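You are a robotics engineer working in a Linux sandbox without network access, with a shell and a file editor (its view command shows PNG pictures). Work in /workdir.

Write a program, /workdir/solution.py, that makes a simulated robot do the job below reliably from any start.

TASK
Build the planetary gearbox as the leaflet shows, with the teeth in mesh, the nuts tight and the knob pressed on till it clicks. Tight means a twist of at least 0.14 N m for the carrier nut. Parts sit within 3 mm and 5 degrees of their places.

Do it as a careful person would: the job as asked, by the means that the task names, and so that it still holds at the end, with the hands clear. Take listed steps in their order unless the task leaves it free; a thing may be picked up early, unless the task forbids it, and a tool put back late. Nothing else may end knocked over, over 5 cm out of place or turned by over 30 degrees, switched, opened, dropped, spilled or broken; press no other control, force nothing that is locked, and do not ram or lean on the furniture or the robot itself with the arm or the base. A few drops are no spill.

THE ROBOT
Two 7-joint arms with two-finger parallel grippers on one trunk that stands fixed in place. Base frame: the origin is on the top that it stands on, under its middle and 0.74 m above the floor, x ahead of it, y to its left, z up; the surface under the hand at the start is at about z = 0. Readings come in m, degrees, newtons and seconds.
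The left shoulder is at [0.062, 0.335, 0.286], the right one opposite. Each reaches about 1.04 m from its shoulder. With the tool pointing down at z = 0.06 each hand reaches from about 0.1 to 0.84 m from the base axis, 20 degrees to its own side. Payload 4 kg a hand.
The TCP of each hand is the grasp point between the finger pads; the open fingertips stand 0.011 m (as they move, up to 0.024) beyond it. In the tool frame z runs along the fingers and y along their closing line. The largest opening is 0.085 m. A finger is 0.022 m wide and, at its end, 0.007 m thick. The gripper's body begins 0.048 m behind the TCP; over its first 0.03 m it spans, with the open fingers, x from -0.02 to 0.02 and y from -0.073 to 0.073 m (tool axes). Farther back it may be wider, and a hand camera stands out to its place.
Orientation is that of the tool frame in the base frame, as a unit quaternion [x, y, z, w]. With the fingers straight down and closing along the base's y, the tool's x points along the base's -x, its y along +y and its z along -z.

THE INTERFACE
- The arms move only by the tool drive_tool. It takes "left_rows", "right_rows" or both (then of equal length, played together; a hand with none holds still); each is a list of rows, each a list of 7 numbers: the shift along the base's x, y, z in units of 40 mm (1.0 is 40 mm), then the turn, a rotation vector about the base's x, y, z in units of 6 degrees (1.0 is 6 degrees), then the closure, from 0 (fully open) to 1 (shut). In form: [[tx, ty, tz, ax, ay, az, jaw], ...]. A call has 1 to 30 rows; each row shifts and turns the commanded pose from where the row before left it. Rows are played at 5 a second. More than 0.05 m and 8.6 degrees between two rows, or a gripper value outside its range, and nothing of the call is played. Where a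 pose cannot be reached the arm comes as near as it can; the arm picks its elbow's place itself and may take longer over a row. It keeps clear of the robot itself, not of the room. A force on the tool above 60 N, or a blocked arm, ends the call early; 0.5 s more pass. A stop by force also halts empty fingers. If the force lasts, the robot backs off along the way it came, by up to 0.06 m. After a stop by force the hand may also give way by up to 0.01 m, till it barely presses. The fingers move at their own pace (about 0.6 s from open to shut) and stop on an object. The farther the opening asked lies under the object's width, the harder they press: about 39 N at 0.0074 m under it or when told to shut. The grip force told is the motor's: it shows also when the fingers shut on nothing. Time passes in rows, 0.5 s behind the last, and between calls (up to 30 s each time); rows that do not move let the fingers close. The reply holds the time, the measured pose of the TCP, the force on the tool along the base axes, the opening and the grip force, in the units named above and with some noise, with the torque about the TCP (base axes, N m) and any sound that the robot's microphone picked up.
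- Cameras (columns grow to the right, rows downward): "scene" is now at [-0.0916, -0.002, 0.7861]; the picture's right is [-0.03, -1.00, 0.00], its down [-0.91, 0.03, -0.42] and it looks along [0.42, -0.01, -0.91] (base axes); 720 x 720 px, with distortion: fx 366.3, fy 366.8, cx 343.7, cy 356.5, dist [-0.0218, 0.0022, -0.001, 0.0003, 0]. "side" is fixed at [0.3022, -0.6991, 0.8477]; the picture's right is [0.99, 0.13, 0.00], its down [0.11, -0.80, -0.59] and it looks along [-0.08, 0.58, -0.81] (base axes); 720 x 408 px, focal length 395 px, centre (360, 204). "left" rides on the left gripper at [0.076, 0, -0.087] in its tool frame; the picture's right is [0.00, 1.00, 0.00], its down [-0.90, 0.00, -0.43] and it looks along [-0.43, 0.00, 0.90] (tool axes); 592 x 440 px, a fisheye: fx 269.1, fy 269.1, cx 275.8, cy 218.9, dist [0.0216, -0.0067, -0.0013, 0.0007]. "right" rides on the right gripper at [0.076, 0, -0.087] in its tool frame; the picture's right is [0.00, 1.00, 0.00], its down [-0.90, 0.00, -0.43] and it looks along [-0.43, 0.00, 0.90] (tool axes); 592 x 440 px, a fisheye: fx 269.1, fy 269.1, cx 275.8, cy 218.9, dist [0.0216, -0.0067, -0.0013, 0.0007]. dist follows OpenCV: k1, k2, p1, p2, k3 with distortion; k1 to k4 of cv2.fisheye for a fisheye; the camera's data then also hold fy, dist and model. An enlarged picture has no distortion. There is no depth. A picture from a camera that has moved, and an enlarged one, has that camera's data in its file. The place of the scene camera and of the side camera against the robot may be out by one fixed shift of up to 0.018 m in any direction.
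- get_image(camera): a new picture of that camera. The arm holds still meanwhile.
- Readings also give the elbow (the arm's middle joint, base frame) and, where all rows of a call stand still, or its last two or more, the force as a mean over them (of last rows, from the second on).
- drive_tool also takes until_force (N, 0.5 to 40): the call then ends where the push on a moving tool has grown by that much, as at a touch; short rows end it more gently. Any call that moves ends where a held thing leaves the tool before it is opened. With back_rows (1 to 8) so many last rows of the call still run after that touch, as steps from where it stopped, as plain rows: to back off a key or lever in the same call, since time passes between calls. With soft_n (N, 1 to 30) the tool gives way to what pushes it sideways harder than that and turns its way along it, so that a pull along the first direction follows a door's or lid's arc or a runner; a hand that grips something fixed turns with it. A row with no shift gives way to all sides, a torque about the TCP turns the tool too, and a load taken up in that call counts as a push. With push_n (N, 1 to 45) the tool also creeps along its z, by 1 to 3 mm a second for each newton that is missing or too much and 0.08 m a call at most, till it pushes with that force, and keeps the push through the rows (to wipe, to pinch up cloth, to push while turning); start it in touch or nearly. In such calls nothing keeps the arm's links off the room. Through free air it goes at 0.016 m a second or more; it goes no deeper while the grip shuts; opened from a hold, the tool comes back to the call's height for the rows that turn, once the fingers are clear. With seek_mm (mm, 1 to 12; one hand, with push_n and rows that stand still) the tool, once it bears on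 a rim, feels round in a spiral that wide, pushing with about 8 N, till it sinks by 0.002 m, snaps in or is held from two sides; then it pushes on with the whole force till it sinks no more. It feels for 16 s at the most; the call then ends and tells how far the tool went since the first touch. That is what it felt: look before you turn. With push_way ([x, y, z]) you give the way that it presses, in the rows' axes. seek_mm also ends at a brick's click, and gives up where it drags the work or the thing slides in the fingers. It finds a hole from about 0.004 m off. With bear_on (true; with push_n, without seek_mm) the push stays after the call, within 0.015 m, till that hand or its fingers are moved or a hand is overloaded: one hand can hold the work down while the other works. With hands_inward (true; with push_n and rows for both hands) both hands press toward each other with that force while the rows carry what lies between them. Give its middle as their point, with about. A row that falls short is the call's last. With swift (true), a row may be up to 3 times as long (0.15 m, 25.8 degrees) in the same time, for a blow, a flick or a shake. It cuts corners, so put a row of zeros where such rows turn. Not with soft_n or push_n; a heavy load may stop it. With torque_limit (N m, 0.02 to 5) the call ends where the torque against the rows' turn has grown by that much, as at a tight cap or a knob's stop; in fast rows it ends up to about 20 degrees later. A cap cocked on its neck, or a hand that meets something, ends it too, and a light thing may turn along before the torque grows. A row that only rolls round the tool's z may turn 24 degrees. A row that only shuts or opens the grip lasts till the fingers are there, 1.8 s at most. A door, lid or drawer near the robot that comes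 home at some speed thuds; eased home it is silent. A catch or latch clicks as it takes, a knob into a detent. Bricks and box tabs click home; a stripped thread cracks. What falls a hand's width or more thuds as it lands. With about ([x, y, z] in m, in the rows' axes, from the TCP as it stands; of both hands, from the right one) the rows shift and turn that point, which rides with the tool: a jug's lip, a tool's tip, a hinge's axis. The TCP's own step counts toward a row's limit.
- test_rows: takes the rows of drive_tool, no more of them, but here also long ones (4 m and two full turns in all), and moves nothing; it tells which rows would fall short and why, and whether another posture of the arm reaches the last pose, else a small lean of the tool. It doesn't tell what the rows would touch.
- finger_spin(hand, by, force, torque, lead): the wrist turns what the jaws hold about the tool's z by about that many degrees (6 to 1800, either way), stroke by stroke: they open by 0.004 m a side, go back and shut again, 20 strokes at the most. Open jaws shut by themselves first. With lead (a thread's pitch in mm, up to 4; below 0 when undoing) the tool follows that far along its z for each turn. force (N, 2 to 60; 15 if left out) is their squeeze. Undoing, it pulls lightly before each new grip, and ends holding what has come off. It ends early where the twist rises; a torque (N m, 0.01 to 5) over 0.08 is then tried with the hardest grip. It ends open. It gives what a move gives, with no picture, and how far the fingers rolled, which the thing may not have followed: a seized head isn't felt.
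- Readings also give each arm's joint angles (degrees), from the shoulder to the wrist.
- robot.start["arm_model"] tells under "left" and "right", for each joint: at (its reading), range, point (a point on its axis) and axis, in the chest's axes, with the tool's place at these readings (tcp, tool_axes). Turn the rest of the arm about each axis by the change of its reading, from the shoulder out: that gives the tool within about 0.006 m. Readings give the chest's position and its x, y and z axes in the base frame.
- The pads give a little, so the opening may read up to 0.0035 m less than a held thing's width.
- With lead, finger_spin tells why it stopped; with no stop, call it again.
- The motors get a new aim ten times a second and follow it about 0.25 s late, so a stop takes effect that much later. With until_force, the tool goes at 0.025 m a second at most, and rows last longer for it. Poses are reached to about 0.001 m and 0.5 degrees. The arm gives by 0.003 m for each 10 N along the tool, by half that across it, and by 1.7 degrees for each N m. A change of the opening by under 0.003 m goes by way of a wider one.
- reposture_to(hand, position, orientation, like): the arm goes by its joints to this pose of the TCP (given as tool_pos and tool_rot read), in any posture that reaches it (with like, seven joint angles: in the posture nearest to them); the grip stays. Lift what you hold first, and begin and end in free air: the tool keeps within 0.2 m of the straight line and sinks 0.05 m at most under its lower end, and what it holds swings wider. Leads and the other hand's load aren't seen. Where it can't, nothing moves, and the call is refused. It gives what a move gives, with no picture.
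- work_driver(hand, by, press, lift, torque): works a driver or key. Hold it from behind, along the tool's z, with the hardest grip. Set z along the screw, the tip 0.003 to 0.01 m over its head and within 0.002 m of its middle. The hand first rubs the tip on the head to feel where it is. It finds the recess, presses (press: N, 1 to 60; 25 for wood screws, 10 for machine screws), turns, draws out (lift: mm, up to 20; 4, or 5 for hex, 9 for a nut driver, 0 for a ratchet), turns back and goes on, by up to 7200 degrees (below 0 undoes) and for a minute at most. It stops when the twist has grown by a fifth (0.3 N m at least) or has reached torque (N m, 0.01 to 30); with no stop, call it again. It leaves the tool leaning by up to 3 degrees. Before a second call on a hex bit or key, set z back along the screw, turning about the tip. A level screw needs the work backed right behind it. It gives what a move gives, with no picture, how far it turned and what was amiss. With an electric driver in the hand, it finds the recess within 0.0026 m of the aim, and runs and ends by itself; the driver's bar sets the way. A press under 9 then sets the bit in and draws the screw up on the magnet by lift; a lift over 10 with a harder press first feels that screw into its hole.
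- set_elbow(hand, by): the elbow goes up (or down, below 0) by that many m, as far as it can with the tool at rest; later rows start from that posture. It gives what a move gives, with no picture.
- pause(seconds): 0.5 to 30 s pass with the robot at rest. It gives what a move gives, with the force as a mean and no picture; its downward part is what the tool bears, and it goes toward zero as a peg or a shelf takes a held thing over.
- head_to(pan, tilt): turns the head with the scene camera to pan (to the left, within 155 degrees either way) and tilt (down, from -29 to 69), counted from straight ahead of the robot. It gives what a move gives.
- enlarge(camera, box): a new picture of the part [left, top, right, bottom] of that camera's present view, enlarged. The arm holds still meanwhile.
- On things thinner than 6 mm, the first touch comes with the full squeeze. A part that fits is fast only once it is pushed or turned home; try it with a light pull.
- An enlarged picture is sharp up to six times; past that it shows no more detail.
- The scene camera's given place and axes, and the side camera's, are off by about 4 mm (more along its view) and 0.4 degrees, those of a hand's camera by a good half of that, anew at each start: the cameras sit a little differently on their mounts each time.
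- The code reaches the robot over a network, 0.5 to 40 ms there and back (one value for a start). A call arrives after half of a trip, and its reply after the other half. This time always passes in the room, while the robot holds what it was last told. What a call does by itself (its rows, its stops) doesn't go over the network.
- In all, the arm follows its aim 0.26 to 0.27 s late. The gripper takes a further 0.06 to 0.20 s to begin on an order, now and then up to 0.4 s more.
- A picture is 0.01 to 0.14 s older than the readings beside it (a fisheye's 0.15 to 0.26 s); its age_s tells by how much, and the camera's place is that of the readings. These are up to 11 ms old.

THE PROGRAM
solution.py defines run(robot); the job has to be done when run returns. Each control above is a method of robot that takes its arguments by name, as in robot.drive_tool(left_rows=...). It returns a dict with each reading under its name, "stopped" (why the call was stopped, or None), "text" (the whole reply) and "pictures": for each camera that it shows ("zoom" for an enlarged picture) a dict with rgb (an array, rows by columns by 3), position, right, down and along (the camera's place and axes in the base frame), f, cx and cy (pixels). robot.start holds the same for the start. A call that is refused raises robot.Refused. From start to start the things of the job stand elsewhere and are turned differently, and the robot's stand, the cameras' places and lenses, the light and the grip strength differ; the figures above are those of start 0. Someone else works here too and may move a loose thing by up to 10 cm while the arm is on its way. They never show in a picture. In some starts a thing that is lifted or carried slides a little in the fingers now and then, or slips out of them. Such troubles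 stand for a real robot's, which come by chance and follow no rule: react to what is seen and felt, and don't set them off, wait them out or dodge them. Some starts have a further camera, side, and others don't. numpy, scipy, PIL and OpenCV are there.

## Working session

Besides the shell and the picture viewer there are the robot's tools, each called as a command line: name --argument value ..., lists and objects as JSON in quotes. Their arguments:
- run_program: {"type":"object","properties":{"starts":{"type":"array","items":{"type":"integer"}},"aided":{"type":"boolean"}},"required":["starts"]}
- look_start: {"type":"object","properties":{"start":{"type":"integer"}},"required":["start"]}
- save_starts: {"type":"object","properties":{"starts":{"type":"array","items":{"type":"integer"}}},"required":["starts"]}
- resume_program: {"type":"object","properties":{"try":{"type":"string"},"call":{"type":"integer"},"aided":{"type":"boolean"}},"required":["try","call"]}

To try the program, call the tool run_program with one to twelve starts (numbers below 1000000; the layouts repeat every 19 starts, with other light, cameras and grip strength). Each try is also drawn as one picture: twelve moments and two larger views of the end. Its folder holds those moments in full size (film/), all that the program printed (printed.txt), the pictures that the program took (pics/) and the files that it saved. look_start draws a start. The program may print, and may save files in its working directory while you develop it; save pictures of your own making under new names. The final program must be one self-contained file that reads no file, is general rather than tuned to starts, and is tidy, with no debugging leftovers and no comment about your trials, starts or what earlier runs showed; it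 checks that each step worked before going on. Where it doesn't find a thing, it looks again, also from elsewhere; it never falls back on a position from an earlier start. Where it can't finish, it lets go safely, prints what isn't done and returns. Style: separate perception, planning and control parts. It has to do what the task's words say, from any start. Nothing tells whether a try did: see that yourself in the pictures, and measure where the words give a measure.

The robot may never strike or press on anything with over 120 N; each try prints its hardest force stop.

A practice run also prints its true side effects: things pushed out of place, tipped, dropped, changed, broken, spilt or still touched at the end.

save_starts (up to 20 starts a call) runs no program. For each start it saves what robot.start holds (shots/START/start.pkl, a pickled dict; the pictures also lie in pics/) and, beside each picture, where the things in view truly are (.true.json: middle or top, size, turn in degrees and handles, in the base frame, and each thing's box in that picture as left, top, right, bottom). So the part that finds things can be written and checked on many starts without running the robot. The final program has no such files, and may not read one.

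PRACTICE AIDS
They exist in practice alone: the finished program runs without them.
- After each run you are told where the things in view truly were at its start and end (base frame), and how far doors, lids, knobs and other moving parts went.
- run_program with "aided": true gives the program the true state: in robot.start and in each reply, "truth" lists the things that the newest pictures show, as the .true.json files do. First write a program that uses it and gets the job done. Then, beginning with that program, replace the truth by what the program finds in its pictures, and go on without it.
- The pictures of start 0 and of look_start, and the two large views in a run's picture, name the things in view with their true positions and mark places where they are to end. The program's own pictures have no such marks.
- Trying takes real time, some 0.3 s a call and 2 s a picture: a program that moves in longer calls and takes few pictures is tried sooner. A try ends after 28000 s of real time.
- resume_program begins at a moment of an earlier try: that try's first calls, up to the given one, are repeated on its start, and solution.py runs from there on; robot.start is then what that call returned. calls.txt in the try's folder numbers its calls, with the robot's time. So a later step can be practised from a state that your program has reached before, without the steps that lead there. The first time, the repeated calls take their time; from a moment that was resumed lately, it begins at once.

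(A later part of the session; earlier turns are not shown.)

```bash
cd /workdir; cat src/e_job.py
```

```text
# ======================================================================
# Control: the job
# ======================================================================

SQUEEZE, LOOSEN = 16 * MM, 5 * MM     # openings under and over a part's width
STRADDLE = 12.5 * MM                  # an opening that clears a pin
THREAD_PITCH = 0.8                    # mm
NUT_TORQUE, LEAST_NUT_TORQUE = 0.2, 0.16
NEAR, WIDE = 0.025, 0.09              # spans in which a part is looked for from several sides
FAINT, CLEAR = 0.45, 0.68             # scores of a pose's fit
ATTEMPTS = 10
PATIENCE = 3900                       # seconds after which no further attempt is begun


class Job:
    """Works through the leaflet, checking each step."""

    def __init__(self, robot):
        self.link = Link(robot)
        self.arms = {side: Arm(self.link, side) for side in ('left', 'right')}
        self.eyes = Eyes(self.link, self.arms)
        self.scene = Scene()
        self.planner = Planner(self.arms, self.scene)
        self.grasp = None             # how a hand holds a part just now
        self.placed = None            # the stance in which a part was left on the next seat
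        self.last_held = None         # where a part last left the fingers
        self.deadline = self.link.reading['t'] + PATIENCE

    @property
    def late(self):
        return self.link.reading['t'] > self.deadline

    def run(self):
        try:
            self.retry(self.survey)
            for seat in LEAFLET:
                self.retry(self.build, seat)
        except Setback as setback:
            print(f'Giving up: {setback}. Not done:', ', '.join(seat.name for seat in LEAFLET[len(self.scene.built):]))
        self.withdraw()

    def retry(self, step, *arguments):
        for attempt in range(1, ATTEMPTS + 1):
            try:
                return step(*arguments)
            except Setback as setback:
                if self.late:
                    raise Setback('it takes too long') from setback
                if attempt == ATTEMPTS:
                    raise
                print(f'Trying again: {setback}')

    def withdraw(self):
        """Puts down what is held and takes both hands clear."""
        self.deadline = np.inf
        for step in ([self.put_down] if self.grasp else []) + [partial(self.park, arm) for arm in self.arms.values()]:
            try:
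                self.retry(step)
            except Setback as setback:
                print(f'Could not withdraw: {setback}')

    # ---------------------------------------------------------------- getting about

    def travel(self, arm, goal):
        """Takes an arm to a posture, with what it holds."""
        extra = finger_spheres(arm.width)
        if self.grasp and self.grasp.side == arm.side:
            extra = np.vstack([extra, self.grasp.load()])
        self.clear_table(arm)
        trouble = Setback(f'the {arm.side} arm has no free way')
        for route in islice(self.planner.routes(arm.side, goal, extra), 6):
            start = arm.posture
            try:
                for posture in route:
                    arm.take_posture(posture)
                return
            except Setback as setback:
                trouble = setback
                if abs(arm.posture - start).max() > 3:
                    break
        raise trouble

    def clear_table(self, arm):
        """Lifts a hand that is still down among the parts."""
        held = self.grasp and self.grasp.side == arm.side
        lowest = arm.position + arm.axes @ (self.grasp.hold if held else [0, 0, tip_reach(arm.width)])
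        if lowest[2] < HOVER - 0.006:
            arm.rise(arm.position[2] + HOVER - lowest[2])

    def hover(self, stance, foot, height=HOVER):
        """Brings a hand in a stance over a place."""
        arm = self.arms[stance.side]
        self.park(self.planner.other(arm.side))
        postures, reached = arm.kinematics.solve(stance.position(over(foot, height))[None], stance.axes[None])
        try:
            if not reached[0]:
                raise Setback(f'the {arm.side} arm does not reach')
            self.travel(arm, postures[0])
        except Setback:
            self.planner.avoid(stance, foot)
            raise

    def park(self, arm):
        if not arm.parked:
            self.travel(arm, self.planner.parking(arm.side))
            arm.parked = True

    # ---------------------------------------------------------------- finding things

    def survey(self):
        """Reads the room, and finds the kit with both hands' cameras high over the table."""
        feet = np.array([arm.kinematics.foot for arm in self.arms.values()])
        first = [self.eyes.overview('scene')]
        self.scene.room = read_room(first, feet)
        for arm in self.arms.values():
            self.park(arm)
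        overviews = [self.eyes.overview(name) for name in (*self.arms, 'scene')]
        self.scene.room = read_room(first + overviews, feet)
        for overview in overviews[:2]:
            self.scene.update(overview)
        known = [thing for thing in (self.scene.base, self.scene.rack, *self.scene.loose) if thing]
        head = overviews[2]
        head.view.camera.shift += camera_shift(head.view.origin, head.things(self.scene.room), known)
        self.scene.update(self.eyes.overview('scene'))
        for look in self.lookouts(45, -45, 0, 100, -100):
            if not self.scene.base or any(self.scene.lacks(part) for part in PARTS):
                with suppress(Setback):
                    look()
        if not self.scene.base:
            raise Setback('the base is nowhere to be seen')
        self.scene.surveyed = True

    def lookouts(self, *turns):
        return [partial(self.look_from_above, arm, turn) for turn in turns for arm in self.arms.values()]

    def look_from_above(self, arm, turn):
        self.park(self.planner.other(arm.side))
        if turn or not arm.parked:
            self.travel(arm, self.planner.parking(arm.side, turn))
        arm.parked = turn == 0
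        self.look_round(arm)

    def look_round(self, arm):
        for name in (arm.side, 'scene'):
            self.scene.update(self.eyes.overview(name))

    def account_for(self, part):
        """Looks further and further, till as many of a part are known as the kit has."""
        scene = self.scene
        places = [scene.base.foot] if self.last_held is None else [over(self.last_held, 0), scene.base.foot]
        places += list(scene.rack.place(0.06 * unit([0, 180]))) if scene.rack else []
        places += list(scene.base.place(0.085 * unit([45, 135, 225, 315])))
        looks = self.lookouts(0) + [partial(self.study, part, place, WIDE) for place in places]
        looks += self.lookouts(45, -45, 100, -100)
        for _ in range(3 * len(looks)):
            thing = min(scene.lying(part, unsure=True), key=lambda thing: thing.doubt, default=None)
            if not scene.lacks(part) or not (thing or looks) or self.late:
                return
            with suppress(Setback):
                if thing:
                    scene.loose.remove(thing)
                    self.study(part, thing.footing, NEAR, thing)
                else:
                    looks.pop(0)()

    def study(self, part, place, span, supposed=None):
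        """Notes how a part lies that is within span of a place.

        One that shows only faintly, or from afar, counts once a second look has found it in the same pose.
        """
        views = self.views_of(place, span + part.radius + 0.005)
        known = [thing for thing in self.scene.things() if not thing.unsure]
        thing, score = locate_stray(views, part, place, span, known)
        if score > FAINT:
            thing.unsure = span == WIDE
            if thing.unsure or score > CLEAR or thing.agrees_with(supposed):
                self.scene.add(thing)

    def candidates(self, seat):
        """The parts to fetch for a seat, after a new look at the table. Those that lie on the base come first."""
        self.scene.update(self.eyes.overview('scene'))
        self.account_for(seat.part)
        things = [thing for thing in self.scene.lying(seat.part) if self.scene.seat_of(thing) in (None, seat)]
        things = [thing for thing in things if level_distance(thing.foot, self.scene.base.foot) < PLATE_HALF] or things
        if not things:
            raise Setback(f'no {seat.part.name} is to be seen')
        return [thing for thing in things if thing.doubt == min(other.doubt for other in things)]

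    def base_view(self, arm):
        corners = self.scene.base.place(outline(PLATE_HALF, PLATE_HALF, 3)[0])
        return self.eyes.close_up(arm, np.column_stack([corners[:, :2], np.zeros(12), np.full(12, PLATE_TOP)]), 0.012)

    def lose_base(self, arm):
        self.scene.base.exact = False
        self.look_round(arm)
        raise Setback('the base is not where it was')

    def measure_base(self, arm):
        """Measures the base from where the hand hovers over it."""
        view, base = self.base_view(arm), self.scene.base
        found = base.exact and locate_base([view], base) or locate_base([view], base, (12, 6, 3, 1.5))
        if not found:
            self.lose_base(arm)
        self.scene.base = found

    def calibrate(self, arm):
        """Learns how a hand's camera sits, from pictures of the base from three sides, unless that is known."""
        if self.eyes.cameras[arm.side].calibrated:
            return
        base, views = self.scene.base, []
        for stance in self.planner.outlooks(arm.side, base.foot):
            self.hover(stance, base.foot)
            views.append(self.base_view(arm))
        rough = views and locate_base(views[:1], base, (12, 6, 3))
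        found = rough and locate_base(views, rough, (8, 4, 2, 1.5), calibrate=True)
        if not found:
            self.lose_base(arm)
        self.scene.base = found if self.scene.built else turn_to_pins(views, found)
        self.eyes.cameras[arm.side].calibrated = True

    def views_of(self, place, span):
        """Pictures of a place from several sides."""
        options = [self.planner.outlooks(side, place, (-20, 0, 25, 50)) for side in self.arms]
        stances = min(options, key=lambda stances: sum(min(stance.cost, 5) - 8 for stance in stances))
        if not stances:
            raise Setback('neither hand gets a close look')
        arm, views = self.arms[stances[0].side], []
        self.calibrate(arm)
        arm.set_opening(FULL_OPENING)
        for stance in stances:
            self.hover(stance, place)
            views.append(self.eyes.close_up(arm, np.array([[*place[:2], span, height] for height in (0, 0.05)]), 0))
        return views

    # ---------------------------------------------------------------- fetching

    def fetch(self, seat):
        """Gets a part for a seat into a hand that can put it there, unless one has fallen onto it."""
        for _ in range(6):
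            things = self.candidates(seat)
            stances = [stance for side in self.arms for stance in self.planner.insertions(side, seat)]
            if stances and self.scene.seat_of(things[0]):
                self.scene.loose.remove(things[0])
                self.placed = min(stances, key=lambda stance: stance.cost)
                return
            thing, stance = self.planner.fetch(things, seat)
            arm = self.arms[stance.side]
            self.calibrate(arm)
            if stance.drag is not None:
                self.nudge(arm, thing, stance)
                continue
            self.take(arm, thing, stance)
            if not stance.rough:
                return
            self.put_down(seat)
        raise Setback(f'the {seat.part.name} stays awkward to take')

    def approach(self, arm, thing, stance):
        self.clear_table(arm)
        arm.set_opening(stance.opening)
        self.hover(stance, thing.footing, max(HOVER, thing.footing[2] + 0.05))

    def nudge(self, arm, thing, stance):
        """Drags a part a little way with the fingertips."""
        self.approach(arm, thing, stance)
        position = stance.position(thing.footing)
        arm.move(position + 0.04 * UP, stance.axes)
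        self.planner.avoid(stance, thing.footing)
        thing.unsure = True
        if arm.feel_down(position[2] - 0.008, 3):
            arm.drag(stance.drag, 3)
            thing.foot = thing.foot + stance.drag / 2
        self.clear_table(arm)

    def examine(self, arm, thing, grasp):
        """Measures an upright part that the hand hovers over. Gives the grasp that fits it."""
        part = thing.kind
        span = 0.014 if part is BEARING else 0.022
        view = self.eyes.close_up(arm, thing.solids(), span + 0.004)
        found = locate_part(view, thing, span, turn=8 if part.period else 0)
        if not found:
            thing.unsure = True
            self.planner.avoid(grasp, thing.footing)
            self.scene.update(self.eyes.overview(arm.side))
            raise Setback(f'the {part.name} is not where it was')
        thing.foot, thing.yaw, thing.exact, thing.doubt = over(found.foot, thing.foot[2]), found.yaw, True, 0
        return self.planner.refit(grasp, thing)

    def take(self, arm, thing, grasp):
        self.approach(arm, thing, grasp)
        if not (grasp.rough and thing.exact):
            grasp = self.examine(arm, thing, grasp)
        position = grasp.position(thing.footing)
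        try:
            arm.move(position + 0.05 * UP, grasp.axes)
            if arm.feel_down(position[2], 8, pace=4 * MM):
                if arm.position[2] > position[2] + (9 if grasp.rough else 1.5) * MM:
                    raise Setback(f'the fingers met something beside the {grasp.part.name}')
                arm.shift(0.7 * MM * UP)
            arm.set_opening(grasp.width - SQUEEZE)
            if not arm.holds(grasp):
                raise Setback(f'the fingers did not close on the {grasp.part.name}')
        except Setback:
            thing.unsure = True
            self.planner.avoid(grasp, thing.footing)
            arm.set_opening(grasp.opening)
            self.clear_table(arm)
            raise
        self.scene.loose.remove(thing)
        self.grasp = grasp
        with self.holding():
            arm.rise(position[2] + 0.015, pace=5 * MM)
            self.clear_table(arm)

    @contextmanager
    def holding(self, over_seat=None):
        """Watches for the loss of the held part. From a stance over its seat it may have fallen onto that."""
        arm, grasp = self.arms[self.grasp.side], self.grasp
        try:
            yield
        finally:
            if self.grasp and not arm.holds(grasp):
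                self.grasp, self.placed, self.last_held = None, over_seat, arm.position
                arm.set_opening(grasp.width + LOOSEN)
                raise Setback(f'the {grasp.part.name} slipped out of the fingers')

    def let_go(self, arm):
        grasp, self.grasp, self.last_held = self.grasp, None, arm.position
        arm.set_opening(max(grasp.width, arm.width) + LOOSEN)

    def put_down(self, seat=None):
        """Sets the held part on a free place, from where it can be taken for a seat."""
        grasp, arm = self.grasp, self.arms[self.grasp.side]
        spots = self.planner.spots(grasp, Thing(grasp.part, arm.position), seat)
        if not spots:
            raise Setback(f'there is no room to put the {grasp.part.name} down')
        _, foot, stance = spots[0]
        with self.holding():
            self.hover(stance, foot)
            position = stance.position(foot)
            arm.move(position + 0.02 * UP)
            arm.feel_down(position[2] - 0.012, 3, pace=1.5 * MM)
        self.let_go(arm)
        self.scene.loose.append(stance.thing(foot))
        arm.set_opening(max(stance.opening, arm.opening))
        self.clear_table(arm)

    # ---------------------------------------------------------------- fitting

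    def build(self, seat):
        """Brings a part to its seat and makes sure that it sits there."""
        if not self.placed and not self.grasp:
            self.fetch(seat)
        if self.grasp:
            self.place(seat)
        thing = self.inspect(seat)
        if seat.part is NUT and seat.holds(thing, self.scene.base, proud=9 * MM):
            self.tighten(seat, thing)
            if not seat.holds(self.inspect(seat), self.scene.base):
                raise Setback(f'the {seat.name} is not all the way down')
        elif not seat.holds(thing, self.scene.base):
            thing.unsure, self.placed = True, None
            self.scene.loose.append(thing)
            raise Setback(f'the {seat.name} does not sit right')
        self.scene.built.append(seat)
        self.placed = None

    def place(self, seat):
        """Leaves the held part on its seat."""
        arm = self.arms[self.grasp.side]
        stances = self.planner.insertions(arm.side, seat, (self.grasp.sign,)) if not self.grasp.rough else []
        if not stances:
            self.put_down(seat)
            raise Setback(f'the {seat.part.name} needs another grasp')
        stance = min(stances, key=lambda s: s.cost + np.linalg.norm(rotation_between(arm.axes, s.axes)) / 300)
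        with self.holding():
            self.hover(stance, seat.foot(self.scene.base, seat.release))
        with self.holding(stance):
            hold = self.align(arm, seat, stance)
            self.link.clicks = 0
            self.insert(arm, seat, hold)
            if seat.part is KNOB:
                self.press_home(arm, seat, hold)
        self.let_go(arm)
        self.placed = stance

    def align(self, arm, seat, stance):
        """Brings the held part just over its seat. Gives the way from the TCP to its foot."""
        part = seat.part
        self.measure_base(arm)
        yaw = heading_of(arm.axes[:, 0]) - 90 * stance.sign
        expected = Thing(part, arm.position + arm.axes @ stance.hold, yaw, True)
        view = self.eyes.close_up(arm, expected.solids(), 0.008)
        held = locate_part(view, expected, 0.005, hinge=arm.axes[:, 1], slack=(1.5 * MM, 0.7, 0.3),
                           turn=2 if part.period else 0)
        if not held or np.linalg.norm(held.foot - expected.foot) > 4 * MM or held.lean[2, 2] < np.cos(np.radians(3)):
            self.put_down(seat)
            raise Setback(f'the {part.name} sits askew in the fingers')
        turn = spin(UP, np.float64(nearest(self.scene.base.yaw - held.yaw, 0, part.period) if part.period else 0))
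        hold = turn @ (held.foot - arm.position)
        arm.move(seat.foot(self.scene.base, seat.entry + 5 * MM) - hold, turn @ arm.aim_axes)
        return hold

    def insert(self, arm, seat, hold):
        """Lowers the held part onto its seat. Where it is stopped, it gives way to the side and is jiggled."""
        bottom, stops = seat.release - hold[2], []
        while arm.feel_down(bottom, 4) and arm.position[2] > bottom + 1.5 * MM:
            stuck = sum(arm.position[2] > stop - 1.5 * MM for stop in stops)
            if stuck == 5 or len(stops) == 15:
                if arm.position[2] + hold[2] < seat.entry - 2.5 * MM:
                    return
                self.clear_table(arm)
                raise Setback(f'the {seat.part.name} does not go onto its seat')
            stops.append(arm.position[2])
            arm.shift(-2 * MM * UP)
            force = arm.force()
            aside = np.clip(force * GIVE, -MM, MM) * [1, 1, 0]
            if force[2] > 1.5 or stuck:
                arm.jiggle(aside, (0.8 + 0.4 * stuck) * MM, seat.part.twist)
            else:
                arm.shift(aside)

    def press_home(self, arm, seat, hold):
        """Presses the knob down till it clicks."""
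        for force in (10, 20, 35):
            if not self.link.clicks:
                arm.feel_down(seat.height - hold[2] - 0.012, force, pace=1.5 * MM)

    def tighten(self, seat, nut):
        """Runs a nut down its thread, till it has twice been found tight."""
        arm, height, verdicts = self.arms[self.placed.side], min(nut.foot[2], seat.release), 0
        arm.set_opening(self.placed.opening)
        for _ in range(10):
            position = self.placed.position(seat.foot(self.scene.base, max(height, seat.height + 0.5 * MM)))
            arm.move(np.append(position[:2], max(arm.position[2], position[2])))
            if arm.feel_down(position[2], 6):
                raise Setback(f'the fingers met something beside the {seat.name}')
            verdicts += arm.screw(900, THREAD_PITCH, NUT_TORQUE) >= LEAST_NUT_TORQUE
            if verdicts == 2:
                return
            height -= 900 / 360 * THREAD_PITCH * MM
        raise Setback(f'the {seat.name} does not come tight')

    def feel_height(self, arm, seat):
        """The height of a round part's foot on its seat, by a touch astride the pin.

        One that stands proud is pressed, and if need be rocked under the fingertips.
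        """
        arm.set_opening(STRADDLE)
        reach = seat.part.paint[:, 3].max() + tip_reach(STRADDLE)
        home = seat.height + reach
        arm.move(seat.foot(self.scene.base, seat.entry + reach + 4 * MM))
        arm.feel_down(home - 4 * MM, 3)
        for preload in (0, 6 * MM, 10 * MM):
            if arm.position[2] <= home + MM or seat.part is NUT:
                break
            if preload:
                arm.shift(-preload * UP, pace=2 * MM)
                arm.jiggle(np.zeros(3), 0.8 * MM, 10)
            else:
                arm.feel_down(home - 12 * MM, 25 if seat.part is KNOB else 12, pace=MM)
            arm.shift((preload + 8 * MM) * UP)
            arm.feel_down(home - 4 * MM, 3)
        height = arm.position[2] - reach
        self.clear_table(arm)
        return height

    def inspect(self, seat):
        """Measures the part that was left on a seat, if need be from several sides."""
        arm = self.arms[self.placed.side]
        self.calibrate(arm)
        if arm.opening < seat.part.width + LOOSEN / 2:
            arm.set_opening(seat.part.width + LOOSEN)
        others = [stance for stance in self.planner.insertions(arm.side, seat)
                  if abs(nearest(stance.facing - self.placed.facing, 0)) > 50]
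        for stance in [self.placed] + others[:2]:
            self.hover(stance, seat.foot(self.scene.base, seat.release))
            self.measure_base(arm)
            bulk = [seat.thing(self.scene.base, height).solids() for height in (seat.height, seat.entry)]
            thing = locate_on_seat(self.eyes.close_up(arm, np.vstack(bulk), 0.01), seat, self.scene.base)
            if thing:
                self.placed = stance
                if not seat.part.offset and seat.holds(thing, self.scene.base, proud=HOVER):
                    thing.foot[2] = self.feel_height(arm, seat)
                return thing
        self.placed = None
        raise Setback(f'the {seat.part.name} is not on its seat')


def run(robot):
    Job(robot).run()
```

```bash
cd /workdir; cat src/c_plan.py
```

```text
# ======================================================================
# Planning: the robot's body and the room
# ======================================================================

UPPER_ARM, FOREARM, WRIST_TO_TCP = 0.4208, 0.3143, 0.3095
FULL_OPENING = 0.085
HOVER = 0.085                         # height at which a part's foot travels
EASY_JOINTS = np.array([(-170, 170), (-115, 115), (-170, 170), (12, 143), (-130, 130), (12, 115), (-155, 155)])
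PARKED = np.array([0, -15, 0, 65, 0, 110, 0.0])


def chain(first, last, count):
    return np.linspace(first, last, count, axis=-2)


# Spheres (x, y, z, radius): the head's post in the base frame, the hand in the tool frame.
POST = np.vstack([chain((0, 0, 0, 0.047), (0, 0, 0.04, 0.04), 2),
                  *[chain((-0.11, y, z, 0.018), (0.047, y, z, 0.018), 8)
                    for y in (-0.015, 0.015) for z in (0.075, 0.105)],
                  chain((0, 0, 0.1, 0.026), (-0.16, 0, 0.8, 0.026), 26), [(-0.14, 0, 0.82, 0.09)]])
HAND = np.array([(0, -0.045, -0.066, 0.028), (0, 0, -0.072, 0.028), (0, 0.045, -0.066, 0.028),
                 (0, 0, -0.105, 0.045), (0, 0, -0.145, 0.046), (0, 0, -0.195, 0.047), (0, 0, -0.25, 0.047),
                 (0.076, 0, -0.095, 0.024), (0.058, -0.025, -0.16, 0.025), (0.058, 0.025, -0.16, 0.025),
                 (-0.052, 0, -0.115, 0.028)])


def tip_reach(opening):
    """How far the fingertips stand beyond the TCP."""
    return 0.011 + 0.05715 * (np.sqrt(1 - (0.643 - (FULL_OPENING - opening) / 0.1143)**2) - 0.766)


def finger_spheres(opening):
    rows = [(x, 3.5, 3.5, 3.7) for x in (-7.5, 0, 7.5)] + [(x, 5, 14, 7) for x in (-5, 5)]
    rows += [(0, 9, 30, 13), (0, 20, 50, 21)]
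    return np.array([(x * MM, side * (opening / 2 + out * MM), tip_reach(opening) - up * MM, radius * MM)
                     for x, out, up, radius in rows for side in (-1, 1)])


def tool_axes(facing, tilt=0.0):
    """Tool axes with the camera on the side of this heading and the fingers tilted toward it from straight down."""
    facing, tilt = np.broadcast_arrays(np.float64(facing), np.radians(tilt))
    cos, sin = np.cos(tilt)[..., None], np.sin(tilt)[..., None]
    x, z = unit(facing) * cos + UP * sin, unit(facing) * sin - UP * cos
    return np.stack([x, np.cross(z, x), z], -1)


def carried(spheres, positions, axes):
    """Spheres of the tool frame at each of these poses."""
    centres = positions[:, None] + spheres[:, :3] @ axes.transpose(0, 2, 1)
    return np.concatenate([centres, np.broadcast_to(spheres[:, 3:], (len(positions), len(spheres), 1))], -1)


def gap(moving, fixed):
    """For each set of moving spheres, its least distance to the fixed ones."""
    a, b = moving[..., :3], fixed[:, :3]
    squares = (a * a).sum(-1)[..., None] + (b * b).sum(-1) - 2 * a @ b.T
    return ((np.sqrt(np.maximum(squares, 0)) - fixed[:, 3]).min(-1) - moving[..., 3]).min(-1)


def gap_to_solids(moving, solids):
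    """The same, to upright cylinders (x, y, radius, top)."""
    low = moving[(moving[..., 2] - moving[..., 3]) < 0.1]
    if len(low) and len(solids):
        solids = solids[((solids[:, :2] > low[:, :2].min(0) - 0.1) & (solids[:, :2] < low[:, :2].max(0) + 0.1)).all(1)]
    if not len(low) or not len(solids):
        return np.ones(len(moving))
    a, b = moving[..., :2], solids[:, :2]
    level = np.sqrt(np.maximum((a * a).sum(-1)[..., None] + (b * b).sum(-1) - 2 * a @ b.T, 0)) - solids[:, 2]
    distances = np.hypot(np.maximum(level, 0), np.maximum(moving[..., 2:3] - solids[:, 3], 0))
    return (distances.min(-1) - moving[..., 3]).min(-1)


class Kinematics:
    """One arm's geometry, for many postures at a time."""

    def __init__(self, model, chest):
        points = np.vstack([model['point'], model['tcp']]) + chest
        axes = np.vstack([model['axis'], model['tool_axes']])
        axes /= np.linalg.norm(axes, axis=1, keepdims=True)
        for k, angle in enumerate(model['at']):
            turn = spin(axes[k], -np.float64(angle))
            points[k + 1:] = (points[k + 1:] - points[k]) @ turn.T + points[k]
            axes[k + 1:] = axes[k + 1:] @ turn.T
        self.points, self.axes = points, axes
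        self.foot = points[0] * [1, 1, 0]
        self.shoulder = self.foot + UP * points[1, 2]
        self.handed = np.sign(axes[0, 2])
        self.column = chain((*self.foot, 0.049), (*self.shoulder, 0.049), 10)

    def forward(self, postures):
        """The TCP, the tool's axes, and the joints' points and axes."""
        turn = np.tile(np.eye(3), (len(postures), 1, 1))
        points, axes = [np.tile(self.points[0], (len(postures), 1))], []
        for k in range(7):
            axes.append(turn @ self.axes[k])
            turn = turn @ spin(self.axes[k], postures[:, k])
            points.append(points[-1] + turn @ (self.points[k + 1] - self.points[k]))
        return points[-1], turn @ self.axes[7:].T, np.stack(points[:-1], 1), np.stack(axes, 1)

    def solve(self, positions, axes):
        """Postures with the elbow upright for these poses, and which of them do reach."""
        wrist = positions - WRIST_TO_TCP * axes[..., 2] - self.shoulder
        heading, out = heading_of(wrist), np.hypot(wrist[:, 0], wrist[:, 1])
        cosine = ((wrist**2).sum(1) - UPPER_ARM**2 - FOREARM**2) / (2 * UPPER_ARM * FOREARM)
        elbow = np.arccos(np.clip(cosine, -0.9, 0.99))
        lift = np.arctan2(out, wrist[:, 2]) - np.arctan2(FOREARM * np.sin(elbow), UPPER_ARM + FOREARM * np.cos(elbow))
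        postures = np.zeros((len(positions), 7))
        postures[:, 0] = self.handed * heading
        postures[:, [1, 3, 5]] = np.degrees(np.stack([lift, elbow, np.maximum(np.pi - lift - elbow, 0.5)], 1))
        postures[:, 6] = self.handed * nearest(heading_of(axes[..., 0]) - heading, 0)
        free = [0, 1, 3, 4, 5, 6]
        for _ in range(14):
            tcp, tool, points, hinges = self.forward(postures)
            error = np.hstack([positions - tcp, 0.3 * np.radians(rotation_between(tool, axes))])
            effect = np.concatenate([np.cross(hinges, tcp[:, None] - points), 0.3 * hinges], 2)[:, free]
            normal = effect @ effect.transpose(0, 2, 1) + 1e-5 * np.eye(6)
            step = np.degrees(np.linalg.solve(normal, effect @ error[..., None])[..., 0])
            postures[:, free] += step * 25 / np.maximum(abs(step).max(1, keepdims=True), 25)
        return nearest(postures, 0), np.linalg.norm(error, axis=1) < 0.3 * MM

    def spheres(self, postures, extra):
        """Those of the upper arm, of the forearm, and of the hand with these further ones."""
        tcp, tool, points, _ = self.forward(postures)

        def link(first, last, radius, count):
            centres = chain(points[:, first], points[:, last], count)
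            return np.pad(centres, ((0, 0), (0, 0), (0, 1)), constant_values=radius)

        return link(1, 3, 0.056, 9), link(3, 5, 0.054, 7), carried(np.vstack([HAND, extra]), tcp, tool)

    def body(self, posture):
        """All spheres of the arm in one posture."""
        return np.vstack([self.column, *(part[0] for part in self.spheres(posture[None], finger_spheres(0.06)))])


@dataclass
class Room:
    """The table's edges and the walls, as (outward normal, limit), and the leaflet that leans at the far edge."""
    edges: list = field(default_factory=list)
    walls: list = field(default_factory=list)
    leaflet: tuple = None             # the middle of its foot, the way it leans and half its width

    def leaflet_gap(self, points):
        if self.leaflet is None:
            return np.ones(points.shape[:-1])
        middle, back, half = self.leaflet
        slope = np.radians(58)
        face = np.maximum((points - middle) @ (UP * np.cos(slope) - back * np.sin(slope)), points[..., 2] - 0.29)
        return np.hypot(np.maximum(face, 0), np.maximum(abs((points - middle) @ np.cross(UP, back)) - half, 0))

    def open_table(self, points, margin=0.006):
        """Which points lie on the table, away from its edges and from the leaflet."""
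        inside = self.leaflet_gap(points * [1, 1, 0]) > margin
        for normal, limit in self.edges:
            inside &= points @ normal < limit - margin
        return inside

    def gaps(self, spheres):
        """For each set of spheres, its least distance to the walls and to the leaflet."""
        walls = np.min([limit - spheres[..., :3] @ normal for normal, limit in self.walls + [(UP, 10)]], 0)
        return (walls - spheres[..., 3]).min(-1), (self.leaflet_gap(spheres[..., :3]) - spheres[..., 3]).min(-1)


# ======================================================================
# Planning: the fingers in tight places
# ======================================================================

TILTS = np.array([0, 10, -10, 20, -20, 30, -30, 40, -40, 47, 55])
PARTING_TILTS = np.arange(-40, 56)
DEPTHS = np.array([2.5, 5, 9]) * MM   # of the fingertips beyond a handle
MARGINS = np.array([0.8, 1.3, 2, 3, 4]) * MM

# A finger's pieces by their two ends, in mm: height over the tip, half width, and span outward from the pad's face.
FINGER = (((0, 11, 0, 7), (37.5, 11, 0, 7)), ((6.5, 7.3, 12, 12), (48, 7.3, 30, 30)),
          ((39, 14, 0, 13), (45, 14.5, 0, 31)), ((50, 15, 0, 33), (60, 17, 0, 40)))


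@cache
def finger_points(opening):
    """Points on both fingers, in the tool frame."""
    def spread(first, last):
        return np.linspace(first, last, 1 + int(np.ceil((last - first) / 4.5)))

    points = np.vstack([lattice(spread(-half, half), spread(near, far), [up]) for first, last in FINGER
                        for up, half, near, far in chain(first, last, len(spread(first[0], last[0])))]) * MM
    points = points * [1, 1, -1] + [0, opening / 2, tip_reach(opening)]
    return np.vstack([points, points * [1, -1, 1]])


class Relief:
    """The heights of some solids and points round a place. What is above it can come straight down."""
    STEP, REACH = 0.4 * MM, 0.14

    def __init__(self, middle, solids, points=np.zeros((0, 3))):
        self.corner = middle[:2] - self.REACH
        heights = np.zeros((int(2 * self.REACH / self.STEP),) * 2, np.float32)
        for x, y, radius, top in solids[solids[:, 3].argsort()]:
            cv2.circle(heights, self.cells(np.array([x, y])).tolist(), round(radius / self.STEP), top, -1)
        np.maximum.at(heights, tuple(self.cells(points).T[::-1]), points[:, 2])
        self.grown = [cv2.dilate(heights, disc(margin, self.STEP)) + min(margin, 1.2 * MM) for margin in MARGINS]

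    def cells(self, points):
        return np.round((points[..., :2] - self.corner) / self.STEP).astype(int)

    def clears(self, levels, points, positions, axes):
        """For each of these height maps and each pose of the tool, whether its points are all above the map."""
        points = (positions[:, None] + points @ axes.transpose(0, 2, 1)).T
        columns, rows = np.clip(self.cells(points.T).T, 0, len(levels[0]) - 1)
        return np.array([(points[2] > heights[rows, columns]).all(0) for heights in levels])

    def margins(self, opening, positions, axes):
        """For each pose of the tool, the widest of the margins that its fingers keep, or 0."""
        fingers, kept = finger_points(opening), np.zeros(len(positions))
        alive = self.clears(self.grown[:1], fingers[::11], positions, axes)[0]
        kept[alive] = (self.clears(self.grown, fingers, positions[alive], axes[alive]) * MARGINS[:, None]).max(0)
        return kept


def poses_on(points, lines, width, depths):
    """Poses of the tool whose pads meet at these points and close along these lines, and how weak their grips are."""
    index, tilts, aside, depth = lattice(range(len(points)), TILTS, (-7 * MM, 0, 7 * MM), depths).T
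    index = index.astype(int)
    facings = heading_of(lines[index]) + 90
    axes = tool_axes(facings, tilts)
    positions = points[index] - axes[..., 0] * aside[:, None] - axes[..., 2] * (tip_reach(width) - depth)[:, None]
    return facings, tilts, positions, axes, 100 * abs(aside) + 0.004 / (depth + MM) + 10 * abs(lines[index, 2])


# ======================================================================
# Planning: stances and routes
# ======================================================================

@dataclass
class Stance:
    """A pose of the hand in which it holds a part."""
    side: str
    part: Part
    facing: float
    tilt: float = 0.0
    sign: int = 1             # the part's axis lies on the tool's -y side (1) or on its +y side (-1)
    width: float = None       # between the pads
    play: float = 12 * MM     # between the part and the open fingers
    grip: tuple = None        # the part's foot and axes in the tool frame
    rough: bool = False       # it is held in some way that can't seat it
    drag: np.ndarray = None   # it isn't held, but dragged so far by the fingertips
    risk: float = 0.0
    cost: float = 0.0

    def __post_init__(self):
        if not self.rough:
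            self.width = self.part.width
            self.grip = (np.array([0, -self.sign * self.part.offset, tip_reach(self.width) + self.part.tips]),
                         tool_axes(90 * self.sign).T)

    @property
    def opening(self):
        return min(self.width + self.play, FULL_OPENING)

    @property
    def axes(self):
        return tool_axes(self.facing, self.tilt)

    @cached_property
    def hold(self):
        """The part's footing in the tool frame."""
        foot, axes = (self.axes @ pose for pose in self.grip)
        return Thing(self.part, foot, lean=axes).footing @ self.axes

    def position(self, footing):
        return footing - self.axes @ self.hold

    def thing(self, footing):
        """The held part."""
        thing = Thing.posed(self.part, self.position(footing) + self.axes @ self.grip[0], self.axes @ self.grip[1])
        thing.unsure = thing.tipped
        return thing

    def load(self):
        """Spheres that stand for the part, in the tool frame."""
        solids = self.thing(np.zeros(3)).solids()[::1 + len(self.part.solids) // 15]
        return np.column_stack([self.hold + solids[:, :3] @ self.axes, solids[:, 2]])


def parting_risks(part, axis):
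    """For a part's axis in the tool frame, how bad it is to put it down with each of the parting tilts."""
    return part.unrest(axis @ tool_axes(0, PARTING_TILTS)[:, 2].T) + abs(PARTING_TILTS) / 30


class Planner:
    """Chooses where the hands take and put the parts, and how the arms get there."""

    def __init__(self, arms, scene):
        self.arms, self.scene = arms, scene
        self.failures = []

    def other(self, side):
        return next(arm for arm in self.arms.values() if arm.side != side)

    def slack(self, side, postures, extra, solids, other_posture, checked=None):
        """How freely the arm stands in each posture: 1 is ample, 0 and less is too tight.

        checked is how many of the hand's spheres have to keep off the solids, if not all.
        """
        kinematics = self.arms[side].kinematics
        upper, fore, hand = kinematics.spheres(postures, extra)
< truncated lines 308-314 >
..., :len(HAND), 2] - HAND[:, 3]).min(1)
        joints = np.minimum(postures - EASY_JOINTS[:, 0], EASY_JOINTS[:, 1] - postures).min(1)
        things = gap_to_solids(hand[:, :checked], solids)
        return np.min([np.where(joints < 0, joints / 50, 0.4 + joints / 20), (robot - 0.01) / 0.04,
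                       (walls - 0.015) / 0.05, (leaflet - 0.008) / 0.04, (table - 0.004) / 0.02, (things - MM) / 0.008,
                       np.ones(len(postures))], 0)

    def rank(self, stances, foot, solids, checked=None):
        """Those stances of one arm that are free from a foot up to the travelling height, best first."""
        if not stances:
            return []
        side = stances[0].side
        arm, idle = self.arms[side], self.parking(self.other(side).side)
        axes = np.array([stance.axes for stance in stances])
        low = np.array([stance.position(foot) for stance in stances])
        fingers = finger_spheres(stances[0].opening)
        slack, alive = np.ones(len(stances)), np.arange(len(stances))
        for share in (0, 0.15, 0.4, 1):
            positions = low[alive] + share * (HOVER - foot[2]) * UP
            postures, reached = arm.kinematics.solve(positions, axes[alive])
            here = np.where(reached, self.slack(side, postures, fingers, solids, idle, checked), -1)
            slack[alive] = np.minimum(slack[alive], here)
            postures, alive = postures[slack[alive] > 0], alive[slack[alive] > 0]
            if not len(alive):
                return []
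        for k, posture in zip(alive, postures):
            strain = 1 / (slack[k] + 0.05) + abs(stances[k].tilt) / 30 + abs(posture[6]) / 150
            stances[k].cost = stances[k].risk + strain + 6 * self.failures_near(side, low[k], axes[k])
        return sorted((stances[k] for k in alive), key=lambda stance: stance.cost)

    def avoid(self, stance, foot):
        """Notes a stance that didn't work."""
        self.failures.append((stance.side, stance.position(foot), stance.axes))

    def failures_near(self, side, position, axes):
        return sum(s == side and np.linalg.norm(p - position) < 0.03 and np.linalg.norm(rotation_between(a, axes)) < 25
                   for s, p, a in self.failures)

    def grasps(self, side, thing):
        """Free grasps that can seat an upright part, best first."""
        part = thing.kind
        lines = thing.yaw + np.arange(0, 360, part.period) if part.period else np.arange(0, 360, 15)
        signs = (1, -1) if part.offset else (1,)
        stances = [Stance(side, part, line + 90 * sign, 0, sign) for line in lines for sign in signs]
        return self.rank(stances, thing.foot, self.scene.solids(but=thing))

    def reachable(self, thing, solids, poses, drag=None):
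        """Rough stances of both arms, best first, from poses given as (risk, facing, tilt, position, width, play)."""
        best = {(round(pose[1] % 360 / 10), pose[2]): pose for pose in sorted(poses, key=lambda pose: -pose[0])}
        found = []
        for side in self.arms:
            stances = []
            for risk, facing, tilt, position, width, play in best.values():
                axes = tool_axes(facing, tilt)
                grip = (thing.foot - position) @ axes, axes.T @ thing.axes
                stances.append(Stance(side, thing.kind, facing, tilt, 1, width, play, grip, True, drag, risk))
            found += self.rank(stances, thing.footing, solids, len(HAND))
        return sorted(found, key=lambda stance: stance.cost)

    def rough_grasps(self, thing, shift=0.0):
        """Grasps of any kind, of a part shifted so far, best first. The best let it be put down upright."""
        part, solids, handles = thing.kind, self.scene.solids(but=thing), np.array(thing.kind.handles)
        thing = replace(thing, foot=thing.foot + shift)
        others, everything = Relief(thing.footing, solids), Relief(thing.footing, solids, thing.place(part.bulk))
        points, lines, poses = thing.place(handles[:, :3]), handles[:, 3:6] @ thing.axes.T, []
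        for width in np.unique(handles[:, 6]):
            usable = (handles[:, 6] == width) & (abs(lines[:, 2]) < 0.5)
            facings, tilts, positions, axes, risks = poses_on(points[usable], lines[usable], width, DEPTHS)
            risks += parting_risks(part, thing.axes[:, 2] @ axes).min(-1)
            free = np.flatnonzero(everything.margins(width + 4 * MM, positions, axes))
            shut = others.margins(width, positions[free], axes[free])
            for play in (4 * MM, 7 * MM, 12 * MM):
                margins = np.minimum(shut, everything.margins(width + play, positions[free], axes[free]))
                poses += [(risks[k] + 6 * MM / margin, facings[k], tilts[k], positions[k], width, play)
                          for k, margin in zip(free, margins) if margin]
        return self.reachable(thing, solids, poses)

    def penned(self, thing):
        """Whether a part lies flat on the base, where the fingers have room in a few places only."""
        return not thing.tipped and level_distance(thing.foot, self.scene.base.foot) < PLATE_HALF

    def drags(self, thing):
        """Shifts that take a part to where it has more room, each after the cost of grasping it there, best first."""
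        walls = self.scene.solids(but=thing)
        walls = walls[walls[:, 3] > thing.footing[2] + 3 * MM]
        shifts = lattice(np.arange(-15, 16), np.arange(-15, 16), [0]) * 2 * MM
        lengths = np.linalg.norm(shifts, axis=1)
        paths = thing.footing + chain(0 * shifts, shifts, 7)
        room = (level_distance(paths[..., None, :], walls) - walls[:, 2]).min(-1, initial=0.06)
        passable = room.min(1) > min(room[0, 0], thing.kind.radius) - 1.5 * MM
        passable &= lengths > (0 if self.penned(thing) else 10 * MM)
        order = sorted(np.flatnonzero(passable), key=lambda k: 0.03 * lengths[k] - room[k, -1])
        if not self.penned(thing):
            return [(24, shift) for shift in shifts[order[:200:10]]]
        drags = [(min([grasp.cost for grasp in self.rough_grasps(thing, shift)], default=24), shift)
                 for shift in shifts[order[:20] + order[20:200:12]]]
        return sorted(drags, key=lambda drag: drag[0])

    def nudges(self, thing):
        """Stances in which the shut fingertips bear on a part, to drag it to a better place."""
        solids, bulk = self.scene.solids(but=thing), thing.place(thing.kind.bulk)
        top = bulk[bulk[:, 2] > bulk[:, 2].max() - 0.5 * MM].mean(0)
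        lines = unit(np.arange(0, 360, 10))
        facings, tilts, positions, axes, risks = poses_on(np.tile(top, (len(lines), 1)), lines, 0, [0])
        for cost, drag in self.drags(thing):
            swept = np.vstack([solids - [*shift[:2], 0, 0] for shift in chain(0 * drag, drag, 12)])
            margins = Relief(top, swept).margins(0, positions, axes) * (abs(tilts) <= 20)
            poses = [(cost + risks[k] + abs(tilts[k]) / 10 + 6 * MM / margins[k],
                      facings[k], tilts[k], positions[k], 0, 0) for k in np.flatnonzero(margins)]
            if stances := self.reachable(thing, solids, poses, drag):
                return stances
        return []

    def outlooks(self, side, foot, tilts=(0,)):
        """Stances from which a hand's camera sees a place from up to three sides. The first tilt is the best."""
        found = []
        for middle in heading_of(foot - self.arms[side].kinematics.foot) + np.array([-100, 0, 100]):
            stances = [Stance(side, NUT, middle + extra, tilt) for extra in range(-40, 41, 10) for tilt in tilts]
            if free := self.rank(stances, over(foot, HOVER), NOTHING):
                found.append(min(free, key=lambda s: s.cost + abs(s.facing - middle) / 40 + 1.5 * tilts.index(s.tilt)))
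        return found

    def insertions(self, side, seat, signs=(1, -1)):
        base = self.scene.base
        stances = [Stance(side, seat.part, base.yaw + (seat.pin or 0) + line + 90 * sign, 0, sign)
                   for line in seat.lines for sign in (signs if seat.part.offset else (1, -1))]
        return self.rank(stances, seat.foot(base, seat.release), NOTHING)

    def direct(self, thing, seat):
        """Ways to take a part and put it on its seat with one hand, as (cost, grasp)."""
        ways = []
        for side, arm in self.arms.items():
            for grasp in self.grasps(side, thing)[:6]:
                insertions = self.insertions(side, seat, (grasp.sign,))
                if insertions:
                    ways.append((grasp.cost + insertions[0].cost + 1.5 * arm.parked, grasp))
                    if not thing.kind.offset:
                        break
        return ways

    def spots(self, grasp, thing, seat):
        """Free places to put a held part down for a better grasp, as (cost, foot, stance), best first."""
        part, base, solids = thing.kind, self.scene.base, self.scene.solids(but=thing)
        feet = MAP[::12, ::12].reshape(-1, 3) * [1, 1, 0]
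        feet = feet[(level_distance(feet, base.foot) < 0.45) & self.scene.room.open_table(feet, part.radius + 0.06)]
        spheres = np.column_stack([feet, np.zeros(len(feet))])[:, None]
        space = np.minimum(gap_to_solids(spheres, solids), gap(spheres, POST) - 0.05) - part.radius
        reach = np.array([level_distance(feet, arm.kinematics.foot) for arm in self.arms.values()])
        stretch = np.maximum(abs(reach - 0.48) - 0.15, 0).sum(0)
        merit = np.minimum(space, 0.07) - stretch - 0.03 * level_distance(feet, thing.foot)
        risks = parting_risks(part, grasp.grip[1][:, 2])
        choices = risks.argsort()[[0, 2, 5, 10, 20, 40]] if grasp.rough else np.flatnonzero(PARTING_TILTS == 0)
        found = []
        for foot in feet[space > 0.02][np.argsort(-merit[space > 0.02])][:24:3]:
            stances = [replace(grasp, facing=facing, tilt=PARTING_TILTS[k], risk=risks[k])
                       for facing in range(0, 360, 20) for k in choices]
            for stance in self.rank(stances, foot, solids)[:1]:
                onward = self.direct(Thing(part, foot, stance.thing(foot).yaw, True), seat) if seat else [(0, None)]
                if onward:
                    found.append((stance.cost + min(cost for cost, _ in onward), foot, stance))
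            if len(found) == 3:
                break
        return sorted(found, key=lambda spot: spot[0])

    def fetch(self, things, seat):
        """The best of these parts to fetch for a seat, and the stance to begin with."""
        ways = [(cost, thing, grasp) for thing in things if not thing.tipped
                for cost, grasp in self.direct(thing, seat)]
        if min([way[0] for way in ways], default=99) > 9:
            grasps = [(grasp.cost + 4, thing, grasp) for thing in things for grasp in self.rough_grasps(thing)[:4]]
            grasps.sort(key=lambda way: way[0])
            ways += islice((way for way in grasps if self.spots(way[2], way[1], seat)), 1)
        least = min([way[0] for way in ways], default=99)
        ways += [(stance.cost - 1, thing, stance) for thing in things if least > (13 if self.penned(thing) else 29)
                 for stance in self.nudges(thing)]
        if not ways:
            raise Setback(f'neither hand can get at the {seat.part.name}')
        return min(ways, key=lambda way: way[0])[1:]

    def refit(self, grasp, thing):
        """The like of a grasp, for a part that has just been measured."""
        if not grasp.rough and not thing.kind.period:
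            options = self.rank([grasp], thing.foot, self.scene.solids(but=thing))
        else:
            options = self.rough_grasps(thing) if grasp.rough else self.grasps(grasp.side, thing)
        options = [stance for stance in options
                   if (stance.side, stance.sign, stance.opening) == (grasp.side, grasp.sign, grasp.opening)
                   and np.linalg.norm(rotation_between(stance.axes, grasp.axes)) < 20]
        if not options:
            raise Setback(f'the {thing.kind.name} needs another grasp')
        return options[0]

    def parking(self, side, turn=0):
        """A posture high over the table, with the hand's camera looking down."""
        kinematics, room = self.arms[side].kinematics, self.scene.room
        ahead = heading_of(room.edges[0][0]) if room.edges else 0
        postures = np.tile(PARKED, (9, 1))
        offsets = np.array([0, 15, -15, 30, -30, 45, -45, 60, -60])
        postures[:, 0] = kinematics.handed * nearest(ahead + turn + offsets, 0)
        spheres = np.concatenate(kinematics.spheres(postures, finger_spheres(FULL_OPENING)), 1)
        return postures[np.minimum(np.minimum(room.gaps(spheres)[0], gap(spheres, POST)), 0.07).argmax()]

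    def waypoints(self, kinematics, start, goal):
        """Postures that a way may lead through; the first two are its ends."""
        tcp, tool, _, _ = kinematics.forward(np.array([start, goal]))
        nodes = [start, goal, (start + goal) / 2]
        for rise in (0.04, 0.12, 0.25):
            postures, reached = kinematics.solve(tcp + rise * UP, tool)
            nodes += list(postures[reached])
        for lift, elbow, wrist in ((10, 120, 50), (25, 95, 60), (0, 105, 75), (15, 75, 90), (40, 60, 80),
                                   (-8, 135, 53), (-20, 115, 85), PARKED[[1, 3, 5]]):
            nodes += [np.array([node[0], lift, 0, elbow, 0, wrist, node[6]]) for node in nodes[:3]]
        return np.array(nodes)

    def routes(self, side, goal, extra):
        """Lists of postures that lead the arm freely to the goal by straight moves of its joints, quickest first."""
        kinematics, solids, other = self.arms[side].kinematics, self.scene.solids(), self.other(side).posture
        nodes = self.waypoints(kinematics, self.arms[side].posture, goal)
        slack = self.slack(side, nodes, extra, solids, other)
        enough = min(0.5, slack[:2].min() - 0.1)
        nodes = nodes[slack >= enough]

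        @cache
        def free(first, last):
            postures = chain(nodes[first], nodes[last], 4 + int(abs(nodes[last] - nodes[first]).max() / 4))
            tcp = kinematics.forward(postures)[0]
            line = chain(tcp[0], tcp[-1], 20)
            swing = np.linalg.norm(tcp[:, None] - line, axis=-1).min(1).max()
            if swing > 0.15 or tcp[:, 2].min() < line[:, 2].min() - 0.04:
                return False
            return self.slack(side, postures, extra, solids, other).min() >= enough

        costs = 30 + abs(nodes[:, None] - nodes).max(-1)
        while (before := dijkstra(costs, indices=1, return_predecessors=True)[1])[0] >= 0:
            path = [0]
            while path[-1] != 1:
                path.append(int(before[path[-1]]))
            legs = list(zip(path, path[1:]))
            blocked = next((leg for leg in legs if not free(*leg)), None)
            if not blocked:
                yield nodes[path[1:]]
            first, last = blocked or legs[0]
            costs[first, last] = costs[last, first] = 0
```

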